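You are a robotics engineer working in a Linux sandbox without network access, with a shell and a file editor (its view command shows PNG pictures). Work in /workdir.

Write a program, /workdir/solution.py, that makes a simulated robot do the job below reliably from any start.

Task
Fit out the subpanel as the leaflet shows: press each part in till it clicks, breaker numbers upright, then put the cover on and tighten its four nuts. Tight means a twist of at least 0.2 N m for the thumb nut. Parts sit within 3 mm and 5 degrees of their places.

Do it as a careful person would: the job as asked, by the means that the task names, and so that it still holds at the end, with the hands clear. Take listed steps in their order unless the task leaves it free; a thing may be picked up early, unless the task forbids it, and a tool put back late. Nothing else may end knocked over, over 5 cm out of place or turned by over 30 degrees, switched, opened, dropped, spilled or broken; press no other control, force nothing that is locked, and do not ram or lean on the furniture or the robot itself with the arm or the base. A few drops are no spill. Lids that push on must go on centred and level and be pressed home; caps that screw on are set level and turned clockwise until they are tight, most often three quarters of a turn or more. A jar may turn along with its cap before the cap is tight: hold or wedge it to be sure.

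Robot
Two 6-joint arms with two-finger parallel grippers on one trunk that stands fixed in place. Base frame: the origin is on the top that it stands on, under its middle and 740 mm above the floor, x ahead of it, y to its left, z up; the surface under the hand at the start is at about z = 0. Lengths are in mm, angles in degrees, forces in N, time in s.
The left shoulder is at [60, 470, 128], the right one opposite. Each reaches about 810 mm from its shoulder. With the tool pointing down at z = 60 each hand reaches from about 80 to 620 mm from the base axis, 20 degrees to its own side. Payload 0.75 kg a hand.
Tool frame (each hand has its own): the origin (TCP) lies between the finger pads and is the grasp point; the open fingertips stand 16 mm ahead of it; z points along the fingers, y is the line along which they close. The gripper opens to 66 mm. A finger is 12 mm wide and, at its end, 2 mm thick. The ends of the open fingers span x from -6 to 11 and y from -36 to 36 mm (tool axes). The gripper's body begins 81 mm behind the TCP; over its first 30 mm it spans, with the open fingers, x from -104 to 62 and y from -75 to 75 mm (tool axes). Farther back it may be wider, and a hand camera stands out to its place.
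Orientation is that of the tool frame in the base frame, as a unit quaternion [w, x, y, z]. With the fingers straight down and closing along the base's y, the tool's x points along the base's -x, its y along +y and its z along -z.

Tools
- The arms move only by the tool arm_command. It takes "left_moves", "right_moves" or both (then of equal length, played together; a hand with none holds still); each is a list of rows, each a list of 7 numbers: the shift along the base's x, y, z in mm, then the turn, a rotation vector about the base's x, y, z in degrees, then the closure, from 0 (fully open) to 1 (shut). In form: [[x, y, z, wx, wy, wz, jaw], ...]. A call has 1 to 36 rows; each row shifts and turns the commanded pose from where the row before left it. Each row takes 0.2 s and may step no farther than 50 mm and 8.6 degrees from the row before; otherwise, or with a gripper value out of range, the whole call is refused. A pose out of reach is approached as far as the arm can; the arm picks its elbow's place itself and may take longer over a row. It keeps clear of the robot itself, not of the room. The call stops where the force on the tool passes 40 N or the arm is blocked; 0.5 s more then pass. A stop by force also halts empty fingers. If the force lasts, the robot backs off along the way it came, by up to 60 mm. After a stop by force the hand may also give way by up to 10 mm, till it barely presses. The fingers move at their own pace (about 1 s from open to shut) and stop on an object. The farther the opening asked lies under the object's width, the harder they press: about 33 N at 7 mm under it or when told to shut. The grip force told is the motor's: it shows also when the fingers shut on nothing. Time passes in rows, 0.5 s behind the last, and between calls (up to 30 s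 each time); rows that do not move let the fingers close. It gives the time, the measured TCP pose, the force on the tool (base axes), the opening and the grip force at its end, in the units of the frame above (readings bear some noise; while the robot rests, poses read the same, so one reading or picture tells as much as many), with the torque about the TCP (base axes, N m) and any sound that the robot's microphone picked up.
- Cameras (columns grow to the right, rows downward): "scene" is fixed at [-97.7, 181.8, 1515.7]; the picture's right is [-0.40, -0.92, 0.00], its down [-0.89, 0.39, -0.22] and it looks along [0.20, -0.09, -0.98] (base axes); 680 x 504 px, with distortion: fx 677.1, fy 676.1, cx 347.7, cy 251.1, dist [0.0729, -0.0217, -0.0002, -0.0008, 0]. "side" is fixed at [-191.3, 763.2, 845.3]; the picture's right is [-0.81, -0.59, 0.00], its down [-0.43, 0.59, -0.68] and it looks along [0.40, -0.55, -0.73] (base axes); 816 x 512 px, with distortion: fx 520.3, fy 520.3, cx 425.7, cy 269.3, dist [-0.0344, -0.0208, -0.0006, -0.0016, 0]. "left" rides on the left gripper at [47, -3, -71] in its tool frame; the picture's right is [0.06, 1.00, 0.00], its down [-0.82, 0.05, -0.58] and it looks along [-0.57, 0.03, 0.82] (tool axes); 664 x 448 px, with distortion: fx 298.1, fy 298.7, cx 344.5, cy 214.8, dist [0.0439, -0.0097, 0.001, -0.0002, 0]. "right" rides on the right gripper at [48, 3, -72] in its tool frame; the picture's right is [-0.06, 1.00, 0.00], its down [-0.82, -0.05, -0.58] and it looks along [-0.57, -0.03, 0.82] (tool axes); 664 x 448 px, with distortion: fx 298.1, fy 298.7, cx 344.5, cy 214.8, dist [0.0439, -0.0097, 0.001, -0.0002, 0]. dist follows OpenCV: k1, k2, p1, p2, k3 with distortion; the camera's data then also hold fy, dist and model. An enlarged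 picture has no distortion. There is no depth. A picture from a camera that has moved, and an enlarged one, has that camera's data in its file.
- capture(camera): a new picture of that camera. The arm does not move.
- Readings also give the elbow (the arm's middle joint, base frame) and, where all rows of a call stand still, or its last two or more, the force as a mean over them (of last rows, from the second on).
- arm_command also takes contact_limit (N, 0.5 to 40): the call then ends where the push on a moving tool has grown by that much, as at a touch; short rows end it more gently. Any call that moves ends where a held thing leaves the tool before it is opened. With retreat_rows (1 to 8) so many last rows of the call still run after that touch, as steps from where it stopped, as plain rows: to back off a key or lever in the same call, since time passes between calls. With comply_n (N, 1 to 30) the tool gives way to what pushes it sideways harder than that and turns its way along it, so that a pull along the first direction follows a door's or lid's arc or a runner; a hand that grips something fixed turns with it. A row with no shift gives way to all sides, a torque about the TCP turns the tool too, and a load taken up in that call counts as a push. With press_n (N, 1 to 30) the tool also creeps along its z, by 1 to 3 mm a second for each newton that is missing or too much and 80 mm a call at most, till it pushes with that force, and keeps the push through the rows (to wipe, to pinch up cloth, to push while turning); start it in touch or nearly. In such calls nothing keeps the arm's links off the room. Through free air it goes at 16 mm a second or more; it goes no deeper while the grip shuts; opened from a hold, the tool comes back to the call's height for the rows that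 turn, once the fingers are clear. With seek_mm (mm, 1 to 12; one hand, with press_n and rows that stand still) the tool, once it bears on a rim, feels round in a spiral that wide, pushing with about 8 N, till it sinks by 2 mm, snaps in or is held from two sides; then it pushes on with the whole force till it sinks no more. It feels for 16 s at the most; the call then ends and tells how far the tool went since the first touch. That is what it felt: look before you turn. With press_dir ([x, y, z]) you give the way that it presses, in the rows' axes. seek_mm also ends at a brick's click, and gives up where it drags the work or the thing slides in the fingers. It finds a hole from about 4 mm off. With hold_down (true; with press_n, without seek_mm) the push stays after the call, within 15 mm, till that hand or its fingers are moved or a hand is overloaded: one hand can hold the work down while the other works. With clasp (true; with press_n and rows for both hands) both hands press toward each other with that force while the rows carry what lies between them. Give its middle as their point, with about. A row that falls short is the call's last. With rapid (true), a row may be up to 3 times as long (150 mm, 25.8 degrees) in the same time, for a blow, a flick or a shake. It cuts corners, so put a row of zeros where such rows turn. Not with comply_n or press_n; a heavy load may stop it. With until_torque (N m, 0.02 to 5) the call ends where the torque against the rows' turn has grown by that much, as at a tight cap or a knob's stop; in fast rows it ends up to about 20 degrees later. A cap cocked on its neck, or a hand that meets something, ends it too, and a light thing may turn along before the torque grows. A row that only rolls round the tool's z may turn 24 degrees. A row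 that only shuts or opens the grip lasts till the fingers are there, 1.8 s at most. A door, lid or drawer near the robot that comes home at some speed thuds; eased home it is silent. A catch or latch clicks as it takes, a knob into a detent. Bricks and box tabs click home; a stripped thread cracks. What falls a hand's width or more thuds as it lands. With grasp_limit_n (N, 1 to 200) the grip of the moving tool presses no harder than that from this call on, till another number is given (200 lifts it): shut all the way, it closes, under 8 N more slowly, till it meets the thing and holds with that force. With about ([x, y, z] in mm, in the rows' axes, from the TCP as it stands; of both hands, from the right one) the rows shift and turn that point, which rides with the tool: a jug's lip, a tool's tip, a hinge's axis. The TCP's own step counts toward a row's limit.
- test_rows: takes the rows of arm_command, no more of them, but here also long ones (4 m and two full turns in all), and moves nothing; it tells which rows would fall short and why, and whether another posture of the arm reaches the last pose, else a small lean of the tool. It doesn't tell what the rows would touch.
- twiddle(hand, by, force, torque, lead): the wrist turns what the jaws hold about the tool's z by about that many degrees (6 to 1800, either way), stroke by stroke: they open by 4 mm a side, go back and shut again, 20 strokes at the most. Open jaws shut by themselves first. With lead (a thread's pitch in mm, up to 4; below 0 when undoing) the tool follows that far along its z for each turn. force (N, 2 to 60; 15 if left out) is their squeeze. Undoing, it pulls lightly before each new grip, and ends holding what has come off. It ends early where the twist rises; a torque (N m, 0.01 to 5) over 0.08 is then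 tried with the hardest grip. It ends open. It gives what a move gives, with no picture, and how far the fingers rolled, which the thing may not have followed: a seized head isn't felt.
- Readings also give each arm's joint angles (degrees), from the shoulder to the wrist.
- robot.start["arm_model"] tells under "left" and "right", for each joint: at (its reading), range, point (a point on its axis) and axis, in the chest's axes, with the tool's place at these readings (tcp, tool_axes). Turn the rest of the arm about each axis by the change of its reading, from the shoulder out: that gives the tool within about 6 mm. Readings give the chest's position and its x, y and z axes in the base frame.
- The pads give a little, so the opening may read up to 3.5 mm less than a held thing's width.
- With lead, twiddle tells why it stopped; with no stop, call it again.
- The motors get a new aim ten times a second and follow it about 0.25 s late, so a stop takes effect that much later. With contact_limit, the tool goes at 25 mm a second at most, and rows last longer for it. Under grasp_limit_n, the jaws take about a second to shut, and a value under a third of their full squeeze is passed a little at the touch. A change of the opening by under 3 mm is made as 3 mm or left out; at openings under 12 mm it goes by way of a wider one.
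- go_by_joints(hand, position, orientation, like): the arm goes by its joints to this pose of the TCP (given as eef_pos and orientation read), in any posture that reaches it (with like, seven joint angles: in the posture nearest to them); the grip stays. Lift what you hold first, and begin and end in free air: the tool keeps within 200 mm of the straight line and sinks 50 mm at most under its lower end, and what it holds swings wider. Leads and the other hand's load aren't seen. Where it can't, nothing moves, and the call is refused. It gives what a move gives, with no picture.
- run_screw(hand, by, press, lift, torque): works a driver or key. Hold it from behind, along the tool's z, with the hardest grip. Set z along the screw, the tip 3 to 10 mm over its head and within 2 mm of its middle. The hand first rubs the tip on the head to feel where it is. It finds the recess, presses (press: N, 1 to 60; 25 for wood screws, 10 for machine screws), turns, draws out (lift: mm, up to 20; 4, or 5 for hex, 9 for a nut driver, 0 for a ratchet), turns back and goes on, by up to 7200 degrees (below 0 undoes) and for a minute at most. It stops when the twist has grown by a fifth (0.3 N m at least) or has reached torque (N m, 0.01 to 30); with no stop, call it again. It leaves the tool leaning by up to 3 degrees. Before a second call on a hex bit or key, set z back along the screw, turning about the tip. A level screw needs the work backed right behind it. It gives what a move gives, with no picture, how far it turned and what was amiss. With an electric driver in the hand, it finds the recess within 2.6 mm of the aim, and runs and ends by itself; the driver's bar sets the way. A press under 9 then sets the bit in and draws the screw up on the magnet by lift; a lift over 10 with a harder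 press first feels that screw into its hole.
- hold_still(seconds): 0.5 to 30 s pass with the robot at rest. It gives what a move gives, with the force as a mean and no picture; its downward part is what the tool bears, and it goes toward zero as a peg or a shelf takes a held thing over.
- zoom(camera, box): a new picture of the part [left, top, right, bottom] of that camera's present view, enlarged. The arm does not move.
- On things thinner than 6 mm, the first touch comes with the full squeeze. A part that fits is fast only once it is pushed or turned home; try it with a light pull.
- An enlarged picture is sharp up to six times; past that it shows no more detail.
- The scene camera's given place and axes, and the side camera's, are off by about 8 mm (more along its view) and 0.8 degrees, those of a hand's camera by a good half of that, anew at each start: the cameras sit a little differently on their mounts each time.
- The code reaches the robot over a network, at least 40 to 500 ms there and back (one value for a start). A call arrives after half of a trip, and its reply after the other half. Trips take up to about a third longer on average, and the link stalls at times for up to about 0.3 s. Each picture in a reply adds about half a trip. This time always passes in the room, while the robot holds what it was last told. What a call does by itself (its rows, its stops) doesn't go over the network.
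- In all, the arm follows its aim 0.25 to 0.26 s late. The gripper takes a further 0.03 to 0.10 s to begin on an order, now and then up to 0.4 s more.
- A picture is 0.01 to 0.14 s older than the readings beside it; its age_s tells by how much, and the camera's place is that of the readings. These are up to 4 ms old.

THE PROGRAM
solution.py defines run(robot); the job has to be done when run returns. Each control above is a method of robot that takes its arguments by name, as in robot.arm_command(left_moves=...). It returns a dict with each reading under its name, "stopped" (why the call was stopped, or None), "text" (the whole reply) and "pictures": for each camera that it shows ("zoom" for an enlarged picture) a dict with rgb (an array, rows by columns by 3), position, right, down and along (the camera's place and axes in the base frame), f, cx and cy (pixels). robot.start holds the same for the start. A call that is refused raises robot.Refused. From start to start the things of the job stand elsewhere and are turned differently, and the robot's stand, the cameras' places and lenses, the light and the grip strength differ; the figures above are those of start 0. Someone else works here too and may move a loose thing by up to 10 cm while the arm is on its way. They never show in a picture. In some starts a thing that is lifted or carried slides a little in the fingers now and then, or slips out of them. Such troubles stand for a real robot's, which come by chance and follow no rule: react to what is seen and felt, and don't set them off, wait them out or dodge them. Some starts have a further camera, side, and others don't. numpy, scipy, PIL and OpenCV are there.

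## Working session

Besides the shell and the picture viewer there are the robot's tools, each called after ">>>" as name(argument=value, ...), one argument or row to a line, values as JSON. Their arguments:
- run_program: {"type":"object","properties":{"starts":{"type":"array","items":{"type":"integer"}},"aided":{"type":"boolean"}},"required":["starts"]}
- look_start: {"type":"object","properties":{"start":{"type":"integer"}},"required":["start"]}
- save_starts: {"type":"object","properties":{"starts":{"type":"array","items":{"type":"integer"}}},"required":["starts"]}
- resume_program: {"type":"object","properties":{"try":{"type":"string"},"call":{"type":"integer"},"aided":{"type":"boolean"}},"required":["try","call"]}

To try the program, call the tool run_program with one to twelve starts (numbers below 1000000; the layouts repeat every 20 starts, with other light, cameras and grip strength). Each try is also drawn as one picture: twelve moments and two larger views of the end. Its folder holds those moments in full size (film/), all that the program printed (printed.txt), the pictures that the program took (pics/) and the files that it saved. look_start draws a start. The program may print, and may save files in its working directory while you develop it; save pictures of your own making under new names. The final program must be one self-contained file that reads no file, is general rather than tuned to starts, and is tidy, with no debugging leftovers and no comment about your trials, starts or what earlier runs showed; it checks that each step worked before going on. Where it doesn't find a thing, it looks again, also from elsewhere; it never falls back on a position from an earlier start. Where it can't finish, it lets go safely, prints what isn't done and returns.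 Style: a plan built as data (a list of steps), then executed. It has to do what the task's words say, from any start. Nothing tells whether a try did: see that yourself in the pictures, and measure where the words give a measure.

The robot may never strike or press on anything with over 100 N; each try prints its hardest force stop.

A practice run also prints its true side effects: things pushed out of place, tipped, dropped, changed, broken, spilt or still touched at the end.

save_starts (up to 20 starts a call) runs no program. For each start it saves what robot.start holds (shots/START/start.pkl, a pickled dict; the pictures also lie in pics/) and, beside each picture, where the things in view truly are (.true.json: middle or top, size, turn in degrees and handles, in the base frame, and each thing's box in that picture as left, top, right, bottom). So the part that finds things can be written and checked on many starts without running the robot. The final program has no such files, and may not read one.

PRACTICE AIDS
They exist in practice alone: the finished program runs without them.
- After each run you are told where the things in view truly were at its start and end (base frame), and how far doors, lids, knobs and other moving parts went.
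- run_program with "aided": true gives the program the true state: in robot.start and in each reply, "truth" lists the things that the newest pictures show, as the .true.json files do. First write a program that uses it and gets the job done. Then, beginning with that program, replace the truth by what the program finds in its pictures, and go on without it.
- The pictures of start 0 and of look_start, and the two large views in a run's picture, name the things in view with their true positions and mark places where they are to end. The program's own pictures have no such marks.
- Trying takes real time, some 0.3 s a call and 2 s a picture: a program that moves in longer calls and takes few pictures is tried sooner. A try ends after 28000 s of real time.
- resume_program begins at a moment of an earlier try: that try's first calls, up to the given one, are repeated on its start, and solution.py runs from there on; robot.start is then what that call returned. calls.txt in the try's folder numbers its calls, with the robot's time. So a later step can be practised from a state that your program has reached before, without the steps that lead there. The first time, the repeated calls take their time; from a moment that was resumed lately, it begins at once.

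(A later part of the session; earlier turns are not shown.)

```bash
cd /workdir && awk '/checkpoint cover/{p=1} p' runs/029_start31/log.txt | grep -v settle | cut -c1-230 | head -24; echo; awk '/checkpoint neutral bar/{p=1} p' runs/029_start36/log.txt | cut -c1-200 | head -64
```

```text
#437 checkpoint cover
#437 route cover left True tilt 0.26 0.7 2.54 [281.92 439.68   7.1 ] [287.1  100.12   0.99]
#440 reset [ 0.22 -0.34  0.12  0.04 -0.44 -0.21] [ 1.68  1.02  3.09 -0.01 -0.35  0.34]
#441 spot cover 0.81 0.5 [ 1.69 -0.12  0.93 -0.23  0.23  0.02]
#444 gripped cover 11.5 [-1.09 -0.44 -0.09  0.15 -0.13  0.43]
#445 standing 0.79 [ 0.16 -2.14  0.02 -0.01  0.01  0.16] [ 0.07  0.56  0.56 -0.02  0.34 -0.09]
#446 >> arm_command stopped in row 9 (left hand): the held thing left the tool; the commanded pose is now the measured one ['stopped in row 9 (left hand): the held thing left the tool; the commanded pose is now the measured one']
#446 FAILED cover the left hand lost what it held
#450 reset [-0.06 -0.56 -0.66  0.03  0.15 -0.18] [-0.1  -0.18 -0.98  0.02  0.03  0.03]
#450 checkpoint failed
#465 lost ['cover']
#465 lead cover 0.34 [282.28 476.92   7.61]
#471 inspect cover 3 [(0.31, 0), (-0.08, 0), (-0.48, 0), (-0.48, 0), (-0.48, 0), (-0.41, 0)]
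#477 inspect cover 3 [(-0.43, 0)]
#483 inspect cover 3 [(0.18, 0), (-0.21, 0)]
#621 FAILED cover no cover in sight
#624 checkpoint failed
#639 lost ['cover']
#639 lead cover 0.34 [282.28 476.92   7.61]
#645 inspect cover 3 [(0.16, 0), (-0.22, 0), (-0.52, 0), (-0.53, 0), (-0.53, 0), (-0.49, 0), (-0.6, 0)]
#651 inspect cover 3 [(-0.41, 0)]
#657 inspect cover 3 [(0.3, 0), (-0.08, 0)]
#795 FAILED cover no cover in sight
#795 checkpoint failed

#127 checkpoint neutral bar
#127 route neutral bar right False tilt 0.26 0.0 0.0 [ 279.89 -390.96  -66.04] [140.   4.   0.]
#129 reset [-0.3   0.08 -0.1   0.1  -0.2  -0.12] [ 2.23  1.39  4.84  0.22 -0.88  0.34]
#130 spot neutral bar 0.8 0.99 [-1.9  -0.51  0.19  0.01  0.01 -0.07]
#131 settle right [ 0.35 -0.36 -1.4  -0.08  0.22 -0.02]
#132 settle right [-0.92 -0.54 -0.53  0.13  0.   -0.22]
#133 gripped neutral bar 9.0 [-0.2   0.27  0.58  0.11 -0.04 -0.27]
#134 standing 0.61 [-0.15  1.05  0.    0.    0.    0.16] [-0.09 -0.64  0.86 -0.55 -0.07  0.23]
#136 hold neutral bar 0.49 0.25 [ 0.05  0.04 -0.06  0.21 -0.33  0.13]
#138 put [141.42   4.51   0.44   0.32  -0.17  -0.02] 0.25 [ 0.3 -0.3 10.1]
#141 route neutral bar left True tilt 0.26 0.01 0.17 [ 141.73    4.95 -180.  ] [ 417.48  142.24 -179.33]
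#144 reset [ 0.08 -1.07  0.16  0.08 -0.39 -0.11] [ 1.56 -0.85  3.63 -0.2  -0.06  0.12]
#145 spot neutral bar 0.71 0.98 [ 1.49 -2.23  0.2   0.01  0.01  0.15]
#146 settle left [ 0.12 -0.31  0.64 -0.04 -0.05  0.04]
#147 settle left [ 0.1   0.34 -0.41  0.03 -0.04  0.06]
#148 gripped neutral bar 9.0 [ 0.06  0.42  0.48 -0.09  0.11  0.1 ]
#149 standing 0.6 [0.06 0.27 0.   0.   0.   0.07] [-0.06 -0.31  0.63 -0.28  0.26 -0.01]
#150 >> arm_command stopped in row 8 (left hand): the held thing left the tool; the commanded pose is now the measured one ['stopped in row 8 (left hand): the held thing left the tool; the commanded p
#150 FAILED neutral bar the left hand lost what it held
#154 reset [-0.12 -1.54 -0.21  0.09 -0.17 -0.19] [-0.05 -0.56 -1.94  0.4   0.1  -0.  ]
#154 checkpoint failed
#169 lost ['neutral bar']
#169 lead neutral bar 0.43 [182.52  26.32   8.02]
#175 inspect neutral bar 3 [(0.67, 2), (0.55, 2), (0.55, 2), (0.67, 2), (0.67, 2), (0.44, 2), (0.52, 2), (0.53, 2), (0.42, 1), (0.44, 1), (0.45, 1), (0.49, 2)]
#175 found [184.14  26.33   5.14] [ 0.35 -0.03 -0.94] [-0.93  0.11 -0.35] False
#175 righting neutral bar left [(np.float64(4.5), 2, 18.2, array([179.,  18.,  17.]), array([ 0.36,  0.47, -0.81])), (np.float64(2.5), 1, 18.2, array([130., 172.,  41.]), array([ 0.74,  0.  , -0.67]))
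#177 reset [-0.03 -0.49 -0.73 -0.05  0.25 -0.16] [ 0.82 -0.65  5.74 -0.94  0.06  0.09]
#178 spot neutral bar 0.53 0.97 [ 1.86  0.56 -0.1  -0.01 -0.    0.5 ]
#180 settle left [ 0.93 -0.91  1.21 -0.07 -0.23 -0.03]
#181 settle left [ 0.16  1.   -3.98  0.35  0.04 -0.11]
#182 settle left [ 0.33  1.14 -4.03  0.39  0.36  0.38]
#183 settle left [ 0.32  1.07 -3.92  0.48  0.37  0.44]
#184 settle left [ 0.37  1.16 -3.99  0.72  0.49  0.61]
#185 gripped neutral bar 20.5 [ 0.95 -2.63 -3.47 -0.47 -0.69  0.14]
#186 standing 0.33 [0. 0. 0. 0. 0. 0.] [0. 0. 0. 0. 0. 0.]
#188 hold neutral bar 0.46 2.78 [ 0.28  0.31  1.73  1.87  0.08 -0.33]
#190 put [128.49 172.74  32.85 -77.76  77.71 -63.26] 0.36 [-0.5  1.7  6.1]
#199 inspect neutral bar 3 [(0.2, 1), (0.19, 1), (0.45, 1), (-0.2, 0), (-0.25, 2)]
#199 found [124.96 173.36  29.83] [-1.    0.07 -0.  ] [-0.07 -1.    0.  ] False
#199 righting neutral bar left [(np.float64(1.3), 1, 18.2, array([120., 174.,  36.]), array([ 0.64, -0.04, -0.76])), (np.float64(3.3), 0, 18.2, array([137., 191.,  21.]), array([ 0.35,  0.6 , -0.72]))
#201 reset [ 0.25 -0.16  0.12 -0.29 -0.16  0.41] [ 0.25 -2.13  3.19 -0.49  0.5   0.13]
#202 spot neutral bar 0.62 0.96 [-0.18 -0.15  0.07 -0.    0.04  0.44]
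#204 settle left [-0.   -0.49  0.51  0.04 -0.07 -0.12]
#205 settle left [-0.01  0.49 -0.96  0.03 -0.05 -0.08]
#206 gripped neutral bar 17.0 [ 0.65  0.27 -0.22  0.07  0.02 -0.35]
#207 standing 0.56 [ 0.18 -0.   -0.84 -0.    1.12 -0.01] [ 0.02 -1.02  0.09 -0.04  0.24  0.28]
#209 hold neutral bar 0.39 0.91 [-0.11  0.55 -0.49 -0.21 -0.23 -0.04]
#211 put [139.64 195.05   4.23   1.84   8.07 149.82] 1.0 [-1.1 -0.8  7.7]
#221 inspect neutral bar 3 [(0.77, 0), (0.76, 0), (0.73, 2), (0.17, 1), (0.22, 1)]
#221 found [140.74 197.    13.65] [ 0.02 -0.    1.  ] [-0.87  0.5   0.02] True
#221 route neutral bar left True tilt 0.26 0.17 0.17 [140.83 196.98 150.14] [ 417.48  142.24 -179.33]
#223 reset [-0.07 -0.11 -0.1   0.    0.05 -0.05] [ 0.88 -1.83  3.87 -0.95 -0.29 -0.01]
#224 spot neutral bar 0.72 0.95 [-0.09 -0.2   0.24  0.   -0.    0.07]
#225 settle left [-0.61  0.3  -0.08  0.22  0.06 -0.34]
#226 settle left [-0.14 -0.15 -0.44 -0.11 -0.05  0.21]
#227 gripped neutral bar 9.0 [-0.3   0.1  -0.2  -0.02  0.07  0.38]
#228 standing 0.62 [-0.06  0.48  0.    0.   -0.    0.01] [ 0.11 -1.    1.52  0.52 -0.4   0.19]
#230 hold neutral bar 0.49 1.89 [-0.09  0.86 -0.96 -0.77  0.18 -0.99]
#231 settle left [-1.   -1.76  0.98 -0.01 -0.02 -0.17]
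#232 settle left [ 1.93 -1.56  3.87 -0.02 -0.85  0.23]
#233 settle left [-0.25  0.05  2.09  0.33 -0.44  0.18]
#235 lower 4 [ 0.59  1.12  3.55  0.12 -0.15  0.14] [ 1.5  -1.76  7.05]
#236 lower 6 [ 0.54  1.17  3.36  0.2  -0.19  0.06] [ 1.55 -2.1   8.01]
#237 lower 8 [-0.01  0.96  2.56  0.37 -0.28 -0.17] [ 1.31 -1.88  8.93]
```

```bash
cd /workdir && ls && wc -l src/*.py
```

```text
dev
pics
runs
shots
solution.py
src
src_025
start0
    15 src/a0_head.py
   383 src/a_geo.py
   113 src/b_models.py
     5 src/build.py
   237 src/c_find.py
   359 src/d_arm.py
   207 src/e_ways.py
   565 src/f_job.py
    54 src/z_plan.py
  1938 total
```

```bash
cd /workdir && cat src/f_job.py
```

```text
# ---------------------------------------------------------------- the job

CRUISE = 185.0
TIGHT = 0.27  # N m
SEARCH = [(0, 0), (0, 0), (0, -1.5), (0, 1.5), (1.5, 0), (-1.5, 0), (0, 0), (-1.5, -1.5), (1.5, 1.5), (1.5, -1.5), (-1.5, 1.5)]
STOCK = [(COVER, 1), (DOUBLE_BREAKER, 1), (RED_BREAKER, 3), (BLUE_BREAKER, 2), (YELLOW_BREAKER, 1),
         (GROUND_BAR, 1), (BUSHING, 3), (LUG_COVER, 2), (NEUTRAL_BAR, 1), (NUT, 4)]
VIEWPOINTS = [(-20, 60, 210, -30, (0, 0)), (-60, 110, 140, -80, (0, 8)), (20, 100, 130, -130, (10, 0)),
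              (10, 60, 150, -175, (-10, -8)), (-20, 30, 130, -90, (-12, 0)), (-70, 60, 135, -20, (10, 10)),
              (-10, 30, 140, 30, (0, -10))]  # over the panel, for the left hand: x, y, z, turn, lean


@dataclass
class Load:
    """A thing in a hand: its pose in the tool's frame, and how far off the camera's fit of that pose lies."""
    thing: Thing
    hold: Hold
    held: np.ndarray
    clicks: int
    bias: np.ndarray = field(default_factory=lambda: np.eye(4))

    @property
    def arm(self):
        return self.hold.arm

    @property
    def pose(self):
        return self.arm.tool @ self.held

    @property
    def point(self):
        return self.held[:3, 3]

    def tool_for(self, place, *shift):
        return shifted(place @ inv(self.held), *(shift or (0, 0, 0)))

    def seen(self, picture, others, spread):
        """The thing's pose in the tool's frame as the picture has it, and the share of its edges seen. spread is
        along and about the pads' own axes: across, along the closing line and down."""
        closing, down = self.hold.grasp[:3, 1], -self.hold.pose[2, :3]
        pads = pose(apply(self.hold.grasp, PADS), square([np.cross(closing, down), closing, down]))
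        T, score = measure([picture], self.thing.kind, self.pose @ self.bias, spread, others, (14, 10, 6, 4, 3, 2), pads)
        return inv(self.arm.tool) @ T, score


class Job:
    def __init__(self, robot):
        self.robot, self.arms = robot, [Arm(robot, "left"), Arm(robot, "right")]
        self.things, self.panel, self.load = [], None, None
        self.placed, self.misses = {}, []
        self.scene_fix, self.first_pictures, self.first_scene = np.eye(4), [], []
        columns = [(*arm.chain.shoulder[:2], radius, 0, top, BLACK, 0) for arm in self.arms
                   for radius, top in ((108, 22), (68, 200))]
        mast = np.array([(x - 0.34 * (z - 110), y, z) for z in (110, 600) for y in (-38, 38) for x in (-38, 38)])
        self.frame = [(Shape([(mast, BLACK, 0)], columns + [(0, 0, 54, 0, 58, GREY, 0), (0, 0, 45, 0, 135, BLACK, 0)], 10), np.eye(4))]

    def scene(self, but=None):
        return [(thing.kind.shape, thing.pose) for thing in self.things if thing is not but and not thing.lost]

    def ways(self, thing):
        return Ways(thing, self.arms, self.scene(thing) + self.frame, self.misses)

    def park(self, arm, far=False):
        spot = level(60, 730 * arm.sign, 90 * arm.sign, 330) if far else level(330, 500 * arm.sign, 0, 280)
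        arm.travel(spot @ DOWN, 280)

    def use(self, arm):
        for other in self.arms:
            if other is not arm and other.sign * other.tool[1, 3] < 400:
                self.park(other)

    # -------- getting ready

    def overview(self):
        """The scene camera's whole view and enlarged parts of it, with the arms out of the way."""
        for arm in self.arms:
            arm.jaw = OPEN
            self.park(arm)
            self.park(arm, far=True)
        whole = Picture(self.robot.capture(camera="scene")["pictures"]["scene"])
        points = whole.pixels(np.array([(x, y, 30) for x, y in product(*np.linspace(*TABLE, 20).T)]))
        pictures, size = [whole], whole.size / 2.6
        for corner in np.mgrid[0:1:3j, 0:1:3j].reshape(2, -1).T * (whole.size - size):
            if (np.abs(points - corner - size / 2) < 0.4 * size).all(1).any():
                reply = self.robot.zoom(camera="scene", box=np.r_[corner, corner + size].round().astype(int).tolist())
                pictures.append(Picture(reply["pictures"]["zoom"]))
        for picture in pictures:
            picture.place = self.scene_fix @ picture.place
        for arm in self.arms:
            self.park(arm)
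        return pictures

    def align_scene(self, pictures):
        """Corrects the scene camera's given place so that it sees the panel where the hands do."""
        picture, true = best_view(pictures, PANEL, self.panel.pose), self.panel.pose
        T = sweep(picture, PANEL.shape, true, 0.035 * picture.focal[0], rolls=(-1.5, 0, 1.5))
        T, score, _ = fit([picture], PANEL.shape, T, (8, 8, 12, 0.8, 0.8, 0.8), pivot=inv(true) @ pose(picture.eye), prior=true)
        LOG("align", score, six(true @ inv(T)))  #DBG
        if score > 0.4:
            self.scene_fix = true @ inv(T) @ self.scene_fix
            for picture in pictures:
                picture.place = true @ inv(T) @ picture.place

    def view_panel(self, arm, reach):
        """A view of the panel for calibrating the arm, or None."""
        picture, others = arm.look(), self.scene(self.panel)
        T = sweep(picture, PANEL.shape, self.panel.pose, reach, others, (-6, -3, 0, 3, 6))
        T, score, covariance = fit([picture], PANEL.shape, T, (20, 20, 20, 5, 5, 5), others, (16, 12, 8, 5, 3, 2))
        LOG("view", arm.side, round(score, 2), six(T))  #DBG
        return (arm, arm.q, inv(picture.place) @ T, covariance) if score > 0.5 else None

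    def get_ready(self):
        """Finds the panel, calibrates both arms and their cameras on it, and takes stock of the parts."""
        self.things, backdrops, views = [], {}, []
        for arm in self.arms:
            arm.reset(shifted(arm.tool, 0, 0, 20))
            arm.travel(level(300, 380 * arm.sign, 0, 260) @ DOWN, 260)
            backdrops[arm] = [self.robot.start["pictures"][arm.side]["rgb"], arm.look().rgb]
        pictures = self.overview()
        for kind in (PANEL, LEAFLET):
            self.things += [Thing(kind, T, True) for score, T in find(pictures, kind, self.scene()) if score > 0.2]
        if not self.things or self.things[0].kind is not PANEL:
            raise Failed("the panel is not in sight")
        self.panel = self.things[0]
        for arm in self.arms:
            for x, y, z, yaw, lean in VIEWPOINTS:
                place = level(x, y * arm.sign, yaw * arm.sign, z) @ pose(rotation=turn(lean[0] * arm.sign, lean[1], 0))
                arm.travel(arm.leaned(self.panel.pose @ place @ DOWN), 0)
                if arm in backdrops:
                    arm.find_mount(backdrops.pop(arm))
                first = not any(view[0] is arm for view in views)
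                views += filter(None, [self.view_panel(arm, 90 if first else 45)])
                if first and views:
                    self.panel.pose = calibrate(self.arms, views, self.panel.pose)
            if sum(view[0] is arm for view in views) < 4:
                raise Failed(f"the {arm.side} camera does not show the panel well enough")
            self.panel.pose = calibrate(self.arms, views, self.panel.pose)
            self.park(arm)
        self.align_scene(pictures)
        for thing in self.things[1:]:
            thing.pose = next((T for _, T in find(pictures, thing.kind, self.scene(thing))), thing.pose)
        for kind, count in STOCK:
            found = find(pictures, kind, self.scene(), count)
            LOG("stock", kind.name, [(round(float(s), 2), six(T)[[0, 1, 5]].round(1).tolist()) for s, T in found])  #DBG
            found = [Thing(kind, T) for score, T in found if score > 0.15]
            self.things += found + [Thing(kind, self.panel.pose, lost=True) for _ in range(count - len(found))]
        self.first_pictures, self.first_scene = pictures, self.scene() + self.frame

    # -------- finding things again

    def close_views(self, point, others, most=3):
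        """Pictures of a point among these other things, from different sides, by the nearer hand."""
        arm, views = min(self.arms, key=lambda arm: np.linalg.norm(arm.chain.shoulder - point)), {}
        ahead, back = np.degrees(np.arctan2(*(point - arm.chain.shoulder)[1::-1])), np.array([-25, 0, max(105, 135 - point[2])])
        for yaw, lean in product(range(-120, 121, 30), ((0, 0), (0, 20), (0, -20), (20, 0), (-20, 0))):
            view = arm.leaned(level(*point[:2], ahead + yaw, point[2]) @ DOWN @ pose(rotation=turn(*lean, 0)) @ pose(-back), back)
            view = shifted(view, 0, 0, max(120 - view[2, 3], 0))
            eye = (view @ arm.mount)[:3, 3]
            if yaw not in views and trace(others, eye, unit(point - eye)[None])[0] > np.linalg.norm(point - eye) - 8 \
                    and arm.joints(view) is not None and room(view, OPEN, others) > 12:
                views[yaw] = view
        self.use(arm)
        arm.jaw, views, pictures = OPEN, list(views.values()), []
        for i in np.linspace(0, len(views) - 1, min(most, len(views))).round().astype(int):
            arm.travel(views[i], 0 if pictures else CRUISE)
            pictures.append(arm.look())
        return pictures

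    def inspect(self, thing, guesses):
        """Looks closely whether a thing has about one of these poses, which are at one place; if so, notes its pose."""
        kind, others, trials = thing.kind, self.scene(thing) + self.frame, []
        pictures = self.close_views(apply(guesses[0], kind.shape.centre), others)
        surveys = [Survey(picture, others) for picture in pictures]
        for T in guesses if pictures else ():
            T = slid(pictures[len(pictures) // 2], kind, T, 12, others)
            T, score = measure(pictures, kind, T, (6, 6, 6, 10, 10, 10), others, (18, 12, 8, 5, 3, 2))
            if all(np.linalg.norm(apply(T, kind.shape.centre) - apply(U, shape.centre)) > 12 or shape is not kind.shape for shape, U in others):
                score *= np.mean([hue_match(picture, kind, T, others) for picture in pictures]) ** 0.5
                trials.append((score + 0.5 * min(np.mean([survey.supports(kind, T) for survey in surveys]), 0.3), T))
        LOG("inspect", kind.name, len(pictures), [(round(float(s), 2), fallen(T)) for s, T in trials])  #DBG
        score, T = max(trials, key=lambda trial: trial[0], default=(0, None))
        thing.lost = score < 0.45
        if not thing.lost:
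            thing.pose = T
            thing.pose = level(*apply(T, (0, 0, kind.grip))[:2], yaw_of(T)) if thing.stands else T
            LOG("found", apply(T, kind.shape.centre), T[:3, 2], T[:3, 0], thing.stands)  #DBG
        return not thing.lost

    def leads(self, thing, pictures):
        """Where a lost thing may be, the likeliest first; each lead is a list of poses at one place."""
        def strange(surveys, most):
            patches = sorted(((*patch, survey) for survey in surveys for patch in survey.strangers(kind)), key=lambda p: -p[0])
            fresh = (patch for patch in patches if all(np.linalg.norm(patch[1] - other) > kind.shape.radius for other in tried))
            for strength, place, survey in islice(fresh, most):
                tried.append(place)
                LOG("lead", kind.name, strength, place)  #DBG
                yield survey.resting_poses(kind, place)

        kind, scene, tried = thing.kind, self.scene() + self.frame, []
        yield from strange([Survey(picture, scene, earlier, self.first_scene)
                            for picture, earlier in zip(pictures[1:], self.first_pictures[1:])], 3)
        yield [thing.pose]
        yield from ([T, T @ level(0, 0, 180)] for score, T in find(pictures, kind, self.scene(), 2) if score > 0.1)
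        spots = np.mgrid[60:600:165, -560:600:160, 80:81].reshape(3, -1).T
        for spot in sorted(spots, key=lambda spot: np.linalg.norm(spot - thing.pose[:3, 3])):
            yield from strange([Survey(picture, scene) for picture in self.close_views(spot, scene, 2)], 1)

    def look_again(self):
        """Checks that the loose things are where they were, and searches for those that are not."""
        pictures = self.overview()
        surveys = {picture: Survey(picture, self.scene() + self.frame, earlier, self.first_scene)
                   for picture, earlier in zip(pictures, self.first_pictures)}
        for thing in self.things:
            if not thing.fitted and not thing.lost:
                thing.lost = not surveys[best_view(pictures, thing.kind, thing.pose)].confirms(thing.kind, thing.pose)
        lost = [thing for thing in self.things if thing.sought]
        LOG("lost", [thing.kind.name for thing in lost])  #DBG
        for thing in sorted(lost, key=lambda thing: -thing.kind.shape.radius):
            thing.searches += not any(self.inspect(thing, guesses) for guesses in self.leads(thing, pictures))

    def stand_up(self, thing):
        """Takes a thing from where it has fallen and stands it upright on a free place, in as many carries as that takes."""
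        for _ in range(5):
            holds = self.ways(thing).righting(thing.pose)
            if not holds:
                raise Failed(f"the fingers can't get at the {thing.kind.name}")
            LOG("righting", thing.kind.name, holds[0].arm.side, [(round(h.cost, 1), fallen(h.pose), h.width, h.tool[:3, 3].round(), h.tool[:3, 2]) for h in holds])  #DBG
            self.put_down(self.pick(thing, holds[0]), holds[1].pose)
            middle = pose(thing.kind.shape.centre)
            turns = [(0, 0, 0), (0, 0, 180), (180, 0, 0), (90, 0, 0), (-90, 0, 0)]
            if not self.inspect(thing, [thing.pose @ middle @ pose(rotation=turn(by)) @ inv(middle) for by in turns]):
                raise Failed(f"the {thing.kind.name} is not where it was put")
            if thing.stands:
                return
        raise Failed(f"the {thing.kind.name} does not stand up")

    def tidy_up(self):
        """Finds what is lost and stands up what has fallen."""
        if any(thing.sought for thing in self.things):
            self.look_again()
        fell = [thing for thing in self.things if not (thing.fitted or thing.lost or thing.stands)]
        for thing in sorted(fell, key=lambda thing: -apply(thing.pose, thing.kind.shape.centre)[2]):
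            self.stand_up(thing)

    # -------- picking and putting down

    def spot(self, arm, thing):
        """Measures a thing that is to be picked with the hand's camera."""
        picture, kind, others, old = arm.look(), thing.kind, self.scene(thing), thing.pose
        spread = (8, 8, 0.7, 0.3, 0.3, 8 if kind.period or fallen(old) == 1 else 0.01)
        T, score = measure([picture], kind, old, spread, others, (18, 12, 8, 5, 3, 2))
        if score < 0.6:
            T, score = max((T, score), measure([picture], kind, slid(picture, kind, old, 15, others), spread, others,
                                               (12, 8, 5, 3, 2, 2)), key=lambda trial: trial[1])
        LOG("spot", kind.name, score, hue_match(picture, kind, T, others), gap(old, T))  #DBG
        thing.lost = score < 0.4
        if thing.lost:
< truncated lines 260-280 >
...), 3)
        stopped = arm.slide(shifted(goal, 0, 0, 1), speed=10, free=False)
        if not (stopped or arm.tool[2, 3] > goal[2, 3] + 5 and arm.force[2] > 5):
            arm.settle(goal, (1.5, 1.5, 1.5, 2, 2, 2), (0, 0, TIP), 3)
            arm.grip(0)
        LOG("gripped", kind.name, arm.opening, six(inv(goal) @ arm.tool))  #DBG
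        if arm.jaw or not -4.5 < arm.opening - hold.width < 3:
            self.misses.append(hold.tool)
            thing.lost = True
            raise Failed(f"the fingers missed the {kind.name}")
        arm.holding = arm.opening
        self.load = load = Load(thing, hold, inv(arm.tool) @ thing.pose, arm.clicks)
        picture, others = arm.look(), self.scene(thing)
        load.held[1, 3] = inv(hold.grasp)[1, 3]
        before = load.held  #DBG
        standing, score = load.seen(picture, others, (1.5, 0.3, 0.05, 0.05, 0.05, 1 if kind.period else 0.01))
        load.held = standing if score > 0.4 else load.held
        loose, score = load.seen(picture, others, self.play(kind))
        load.bias = inv(load.held) @ loose if score > 0.4 else load.bias
        LOG("standing", score, six(inv(before) @ load.held), six(load.bias))  #DBG
        return load

    @staticmethod
    def play(kind):
        """How far a thing may slide and turn between the pads."""
        return 3, 0.3, 3, 1, 6, 1 if kind.period else 0.01

    def check_load(self, load):
        """Looks whether the thing has slid in the fingers."""
        seen, score = load.seen(load.arm.look(), self.scene(load.thing), self.play(load.thing.kind))
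        held, points = seen @ inv(load.bias), load.thing.kind.shape.points
        moved = np.linalg.norm(apply(held, points) - apply(load.held, points), axis=1).max()
        LOG("hold", load.thing.kind.name, score, moved, six(inv(load.held) @ held))  #DBG
        if score > 0.45 and moved > 1.2:
            load.held = held

    def carry(self, load, place, height):
        """Takes a load to this height over the place."""
        shape = load.thing.kind.shape
        load.arm.glide(load.tool_for(place, 0, 0, height), self.scene(load.thing),
                       [apply(load.held, shape.points[::3]), apply(load.held, shape.skin[0])])
        self.check_load(load)

    def put_down(self, load, place):
        arm, thing, points = load.arm, load.thing, load.thing.kind.shape.points
        self.carry(load, place, 20)
        for height, speed in ((7, 10), (-2, 5)):
            arm.slide(load.tool_for(place, 0, 0, height), speed=speed, free=False)
        height = apply(load.pose, points)[:, 2].min()
        LOG("put", six(load.pose), height, arm.force)  #DBG
        if height > 1.5:
            arm.push(3, apply(load.held, thing.kind.shape.centre))
            height = apply(load.pose, points)[:, 2].min()
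        arm.push(0, load.point)
        if height > 8:
            self.misses.append(load.tool_for(place))
            raise Failed(f"something lies where the {thing.kind.name} was to be put")
        middle = apply(place, thing.kind.shape.centre)
        thing.pose = level(*apply(load.pose, thing.kind.shape.centre)[:2], gap(place, load.pose)[5], middle[2]) @ pose(-middle) @ place
        arm.grip(load.hold.width + 12)
        self.load = None
        arm.rise(45, speed=20)

    def let_go(self):
        """Puts down what a hand still holds and takes both hands up. Returns whether that worked."""
        for _ in range(3):
            try:
                load = self.load
                if load and load.arm.holding:
                    load.arm.push(0, load.point)
                    load.arm.rise(25, speed=10, free=False)
                    ways = self.ways(load.thing)
                    tilts = sorted(stances(load.hold.grasp), key=lambda stance: (stance[1], abs(stance[0])))
                    self.put_down(load, next((end for tilt, _ in tilts for end in ways.landings(load.hold, tilt)), load.hold).pose)
                elif load:
                    load.thing.pose, load.thing.lost, self.load = load.pose, True, None
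                for arm in self.arms:
                    if arm.tool[2, 3] < CRUISE - 5:
                        arm.push(0, (0, 0, 0))
                        arm.grip(max(arm.jaw, arm.opening + 10))
                    if arm.tool[2, 3] < CRUISE - 5 or not arm.aim_known:
                        arm.rise(max(CRUISE - arm.tool[2, 3], 10), speed=20, free=False)
                return True
            except Failed as reason:
                print(f"while letting go: {reason}")
        return False

    def fetch(self, kind, seat):
        """Takes a thing of the kind into a hand that reaches the seat; returns it and the pose that it is to have."""
        things = [thing for thing in self.things if thing.kind is kind and not thing.fitted and not thing.lost]
        if not things:
            raise Failed(f"no {kind.name} in sight")
        for _ in range(4):
            hop = route([self.ways(thing) for thing in things], seat)
            if not hop:
                self.stand_up(things[0])
                continue
            thing, start, end, last = hop
            LOG("route", kind.name, start.arm.side, last, "tilt", np.degrees(np.arccos(-0.99999 * start.tool[2, 2])), start.cost, end.cost, six(start.pose)[[0, 1, 5]], six(end.pose)[[0, 1, 5]])  #DBG
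            load = self.pick(thing, start)
            if last:
                return load, end.pose
            self.put_down(load, end.pose)
            things = [thing]
        raise Failed(f"the {kind.name} can't be brought to its place")

    # -------- fitting

    def bring(self, step):
        """Brings a thing into the step's seat; returns the load and that seat."""
        load, seat = self.fetch(step.kind, self.panel.pose @ step.seat)
        self.carry(load, shifted(seat, *step.beside, 0), step.kind.entry + 20)
        if any(step.beside):
            load.arm.slide(load.tool_for(seat, *step.beside, step.kind.entry + 11), speed=10)
        self.lower_in(load, seat)
        return load, seat

    def leave(self, step, load, seat):
        load.thing.pose, load.thing.fitted = seat, True
        self.load, self.placed[step] = None, load

    def lower_in(self, load, seat):
        """Lowers a load into its seat. If it comes to sit on a rim, tries again round about."""
        arm, kind = load.arm, load.thing.kind
        within = (0.8, 0.8, 3, 0.6, 0.6, 0.25) if kind is COVER else (0.8, 0.8, 3, 1.2, 1.2, 0.8 if kind.period else 5)
        for offset in SEARCH:
            tool = load.tool_for(seat)
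            if np.abs(gap(tool, arm.placed(arm.needed(tool)))).max() > 2.5 or room(tool, kind.width + 2, self.scene(load.thing)) < -1:
                raise Failed(f"the {kind.name} has slid too far in the fingers")
            arm.slide(load.tool_for(seat, *offset, kind.entry + 6), speed=8)
            arm.settle(load.tool_for(seat, *offset, kind.entry + 5), within, load.point, 4)
            arm.slide(load.tool_for(seat, *offset, kind.entry - 3), speed=4, free=False)
            height = load.pose[2, 3] - seat[2, 3]
            for newtons in (4, 6, 8, 8, 8, 8):
                arm.push(newtons, load.point)
                before, height = height, load.pose[2, 3] - seat[2, 3]
                LOG("lower", newtons, gap(seat, load.pose), arm.force)  #DBG
                if height < 1.5 or before - height < 0.5 and newtons == 8:
                    break
            if height < kind.sunk:
                return
            arm.push(0, load.point)
            arm.rise(kind.entry + 14 - height, speed=8)
            self.check_load(load)
        raise Failed(f"the {kind.name} does not go into its place")

    def press(self, arm, point, forces, clicks):
        """Presses harder and harder till there is a new click, or the hand slides down the thing."""
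        start, gain = arm.tool[2, 3], 1.0
        for newtons in forces:
            if arm.clicks > clicks or arm.tool[2, 3] < start - 4.5:
                break
            stopped = arm.push(gain * newtons, point)
            LOG("press", newtons, gain, arm.tool[2, 3] - start, arm.force, arm.clicks > clicks)  #DBG
            if stopped:
                break
            gain = np.clip(gain * newtons / max(arm.force[2], 1), 0.75, 1.15)
        arm.push(0, point)
        return arm.clicks > clicks

    def press_in(self, step):
        """Sets a part in and presses till it clicks: with the holding fingers first, then on its top."""
        kind, clicked = step.kind, False
        if step not in self.placed:
            load, seat = self.bring(step)
            self.leave(step, load, seat)
            clicked = self.press(load.arm, load.point, (19, 28, 36), load.clicks)
            load.arm.grip(kind.width + 10)
        load = self.placed[step]
        arm, tips = load.arm, pose((3.5, 0, TIP))
        on_top = pose(load.thing.pose[:3, 3] + (0, 0, kind.top), (load.thing.pose @ load.hold.grasp)[:3, :3]) @ inv(tips)
        for _ in range(0 if clicked else 2):
            arm.travel(shifted(on_top, 0, 0, 16), 0 if np.linalg.norm(gap(arm.tool, on_top)[:2]) < 20 else CRUISE)
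            arm.grip(kind.straddle)
            arm.slide(shifted(on_top, 0, 0, 7), speed=8)
            arm.settle(shifted(on_top, 0, 0, 6), (1.3, 1.3, 3, 3, 3, 5), tips[:3, 3], 3)
            arm.slide(shifted(on_top, 0, 0, -3), speed=4, free=False)
            if clicked := self.press(arm, tips[:3, 3], (20, 30, 37, 46), load.clicks):
                break
        arm.rise(45, speed=15)
        if not clicked:
            raise Failed(f"the {kind.name} did not click")

    def lay_on(self, step):
        load, seat = self.bring(step)
        self.leave(step, load, seat)
        load.arm.push(0, load.point)
        load.arm.grip(step.kind.width + 12)
        load.arm.rise(45, speed=15)

    # -------- nuts

    def free_spins(self, load, seat):
        """How far the hand can turn about the stud with its hold on the nut: clockwise and the other way."""
        ends, others = [], self.scene(load.thing) + self.frame
        for direction in (-10, 10):
            spin, roll = 0, load.arm.needed(seat @ load.hold.grasp)[5]
            while abs(spin) < 300:
                tools = [seat @ level(0, 0, spin + direction, z) @ load.hold.grasp for z in (0, NUT.entry)]
                readings = [load.arm.joints(tool) for tool in tools]
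                if any(q is None or abs(q[5]) > 160 or abs(q[5] - roll) > 40 for q in readings) \
                        or room(tools[0], NUT.width + 12, others, False) < 3:
                    break
                spin, roll = spin + direction, readings[0][5]
            ends.append(spin)
        return ends

    def swing(self, load, seat, start, end, height, sink=0.0, slow=False, **options):
        """Turns the hand about the stud from one spin to another, with the nut at this height over its seat."""
        shares = np.linspace(0, 1, int(abs(end - start) / 20) + 2)[1:]
        path = [load.arm.needed(seat @ level(0, 0, start + s * (end - start), height - s * sink) @ load.hold.grasp)
                for s in shares]
        return load.arm.follow(path, 20, spin=7.8 if slow or load.hold.grasp[2, 2] > -0.999 else 22, **options)

    def nut_height(self, load, height):
        """Measures how far over its seat a nut on its stud is."""
        arm, seat = load.arm, load.thing.pose
        T, score = measure([arm.look()], NUT, shifted(seat, 0, 0, height), (0.4, 0.4, 2, 0.1, 0.1, 0.01), self.scene(load.thing))
        LOG("nut", score, gap(seat, T)[:3], "hand", gap(seat, arm.tool @ inv(load.hold.grasp))[:3])  #DBG
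        if score < 0.35:
            raise Failed("the thumb nut is not on its stud")
        return T[2, 3] - seat[2, 3]

    def start_nut(self, step):
        """Sets a nut on its stud and turns it till the thread holds it against a light pull."""
        load, seat = self.bring(step)
        arm = load.arm
        for _ in range(4):
            low = self.free_spins(load, seat)[0]
            arm.push(0, load.point)
            self.swing(load, seat, 0, low, load.pose[2, 3] - seat[2, 3], 1.5, free=False)
            seat, height = seat @ level(0, 0, low), load.pose[2, 3]
            arm.push(2, load.point, (0, 0, 1))
            LOG("pull", load.pose[2, 3] - height, arm.force)  #DBG
            if load.pose[2, 3] < height + 1.2:
                self.leave(step, load, seat)
                return arm.push(0, load.point)
            arm.rise(12, speed=8)
            seat = seat @ level(0, 0, self.free_spins(load, seat)[1] / 2)
            arm.travel(load.tool_for(seat, 0, 0, NUT.entry + 12), 0)
            self.check_load(load)
            self.lower_in(load, seat)
        raise Failed("the thumb nut does not take the thread")

    def screw_on(self, step):
        """Runs a nut down stroke by stroke. It is tight once it is down and a new stroke meets the twist at once."""
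        at_nut = step not in self.placed
        if at_nut:
            self.start_nut(step)
        load = self.placed[step]
        arm, seat, height, stops = load.arm, load.thing.pose, 7.0, 0
        low, high = self.free_spins(load, seat)
        LOG("spins", low, high)  #DBG
        stroke = min(high - low, 270)
        for count in range(int(3600 / max(stroke, 50))):
            if at_nut:
                arm.grip(NUT.width + 12)
                self.swing(load, seat, high - stroke if count else 0, high, height)
            else:
                above = seat @ level(0, 0, high, 28) @ load.hold.grasp
                self.use(arm)
                arm.jaw = NUT.width + 14
                arm.travel(above, 0 if np.linalg.norm(gap(arm.tool, above)[:2]) < 20 else CRUISE)
                arm.settle(above, (2, 2, 4, 3, 3, 9), (0, 0, TIP), 2)
            if not at_nut or count % round(270 / stroke) == 0:
                height = self.nut_height(load, height)
            hold = seat @ level(0, 0, high, height) @ load.hold.grasp
            if not at_nut:
                arm.slide(hold, speed=8)
            arm.settle(hold, (2, 2, 2, 3, 3, 9), (0, 0, TIP), 2)
            arm.grip(0)
            if not -4 < arm.opening - NUT.width < 3:
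                raise Failed("the fingers missed the thumb nut")
            sink = np.clip(height, 0, PITCH * stroke / 360)
            stopped = self.swing(load, seat, high, high - stroke, height, sink, height < 2, free=False, until_torque=TIGHT)
            turned = (20 - yaw_of(arm.tool @ inv(hold))) % 360 - 20
            LOG("stroke", count, height, turned, stopped, arm.reply[arm.side + "_moment"], arm.opening)  #DBG
            height, at_nut, stops = height - sink, not stopped, stops + bool(stopped)
            if stopped:
                arm.grip(NUT.width + 14)
                arm.rise(28, speed=12)
                if "torque" in stopped and turned < 70 and self.nut_height(load, max(height, 0)) < 2.5:
                    return arm.rise(30)
            if stops == 5:
                break
        raise Failed("the thumb nut does not get tight")
```

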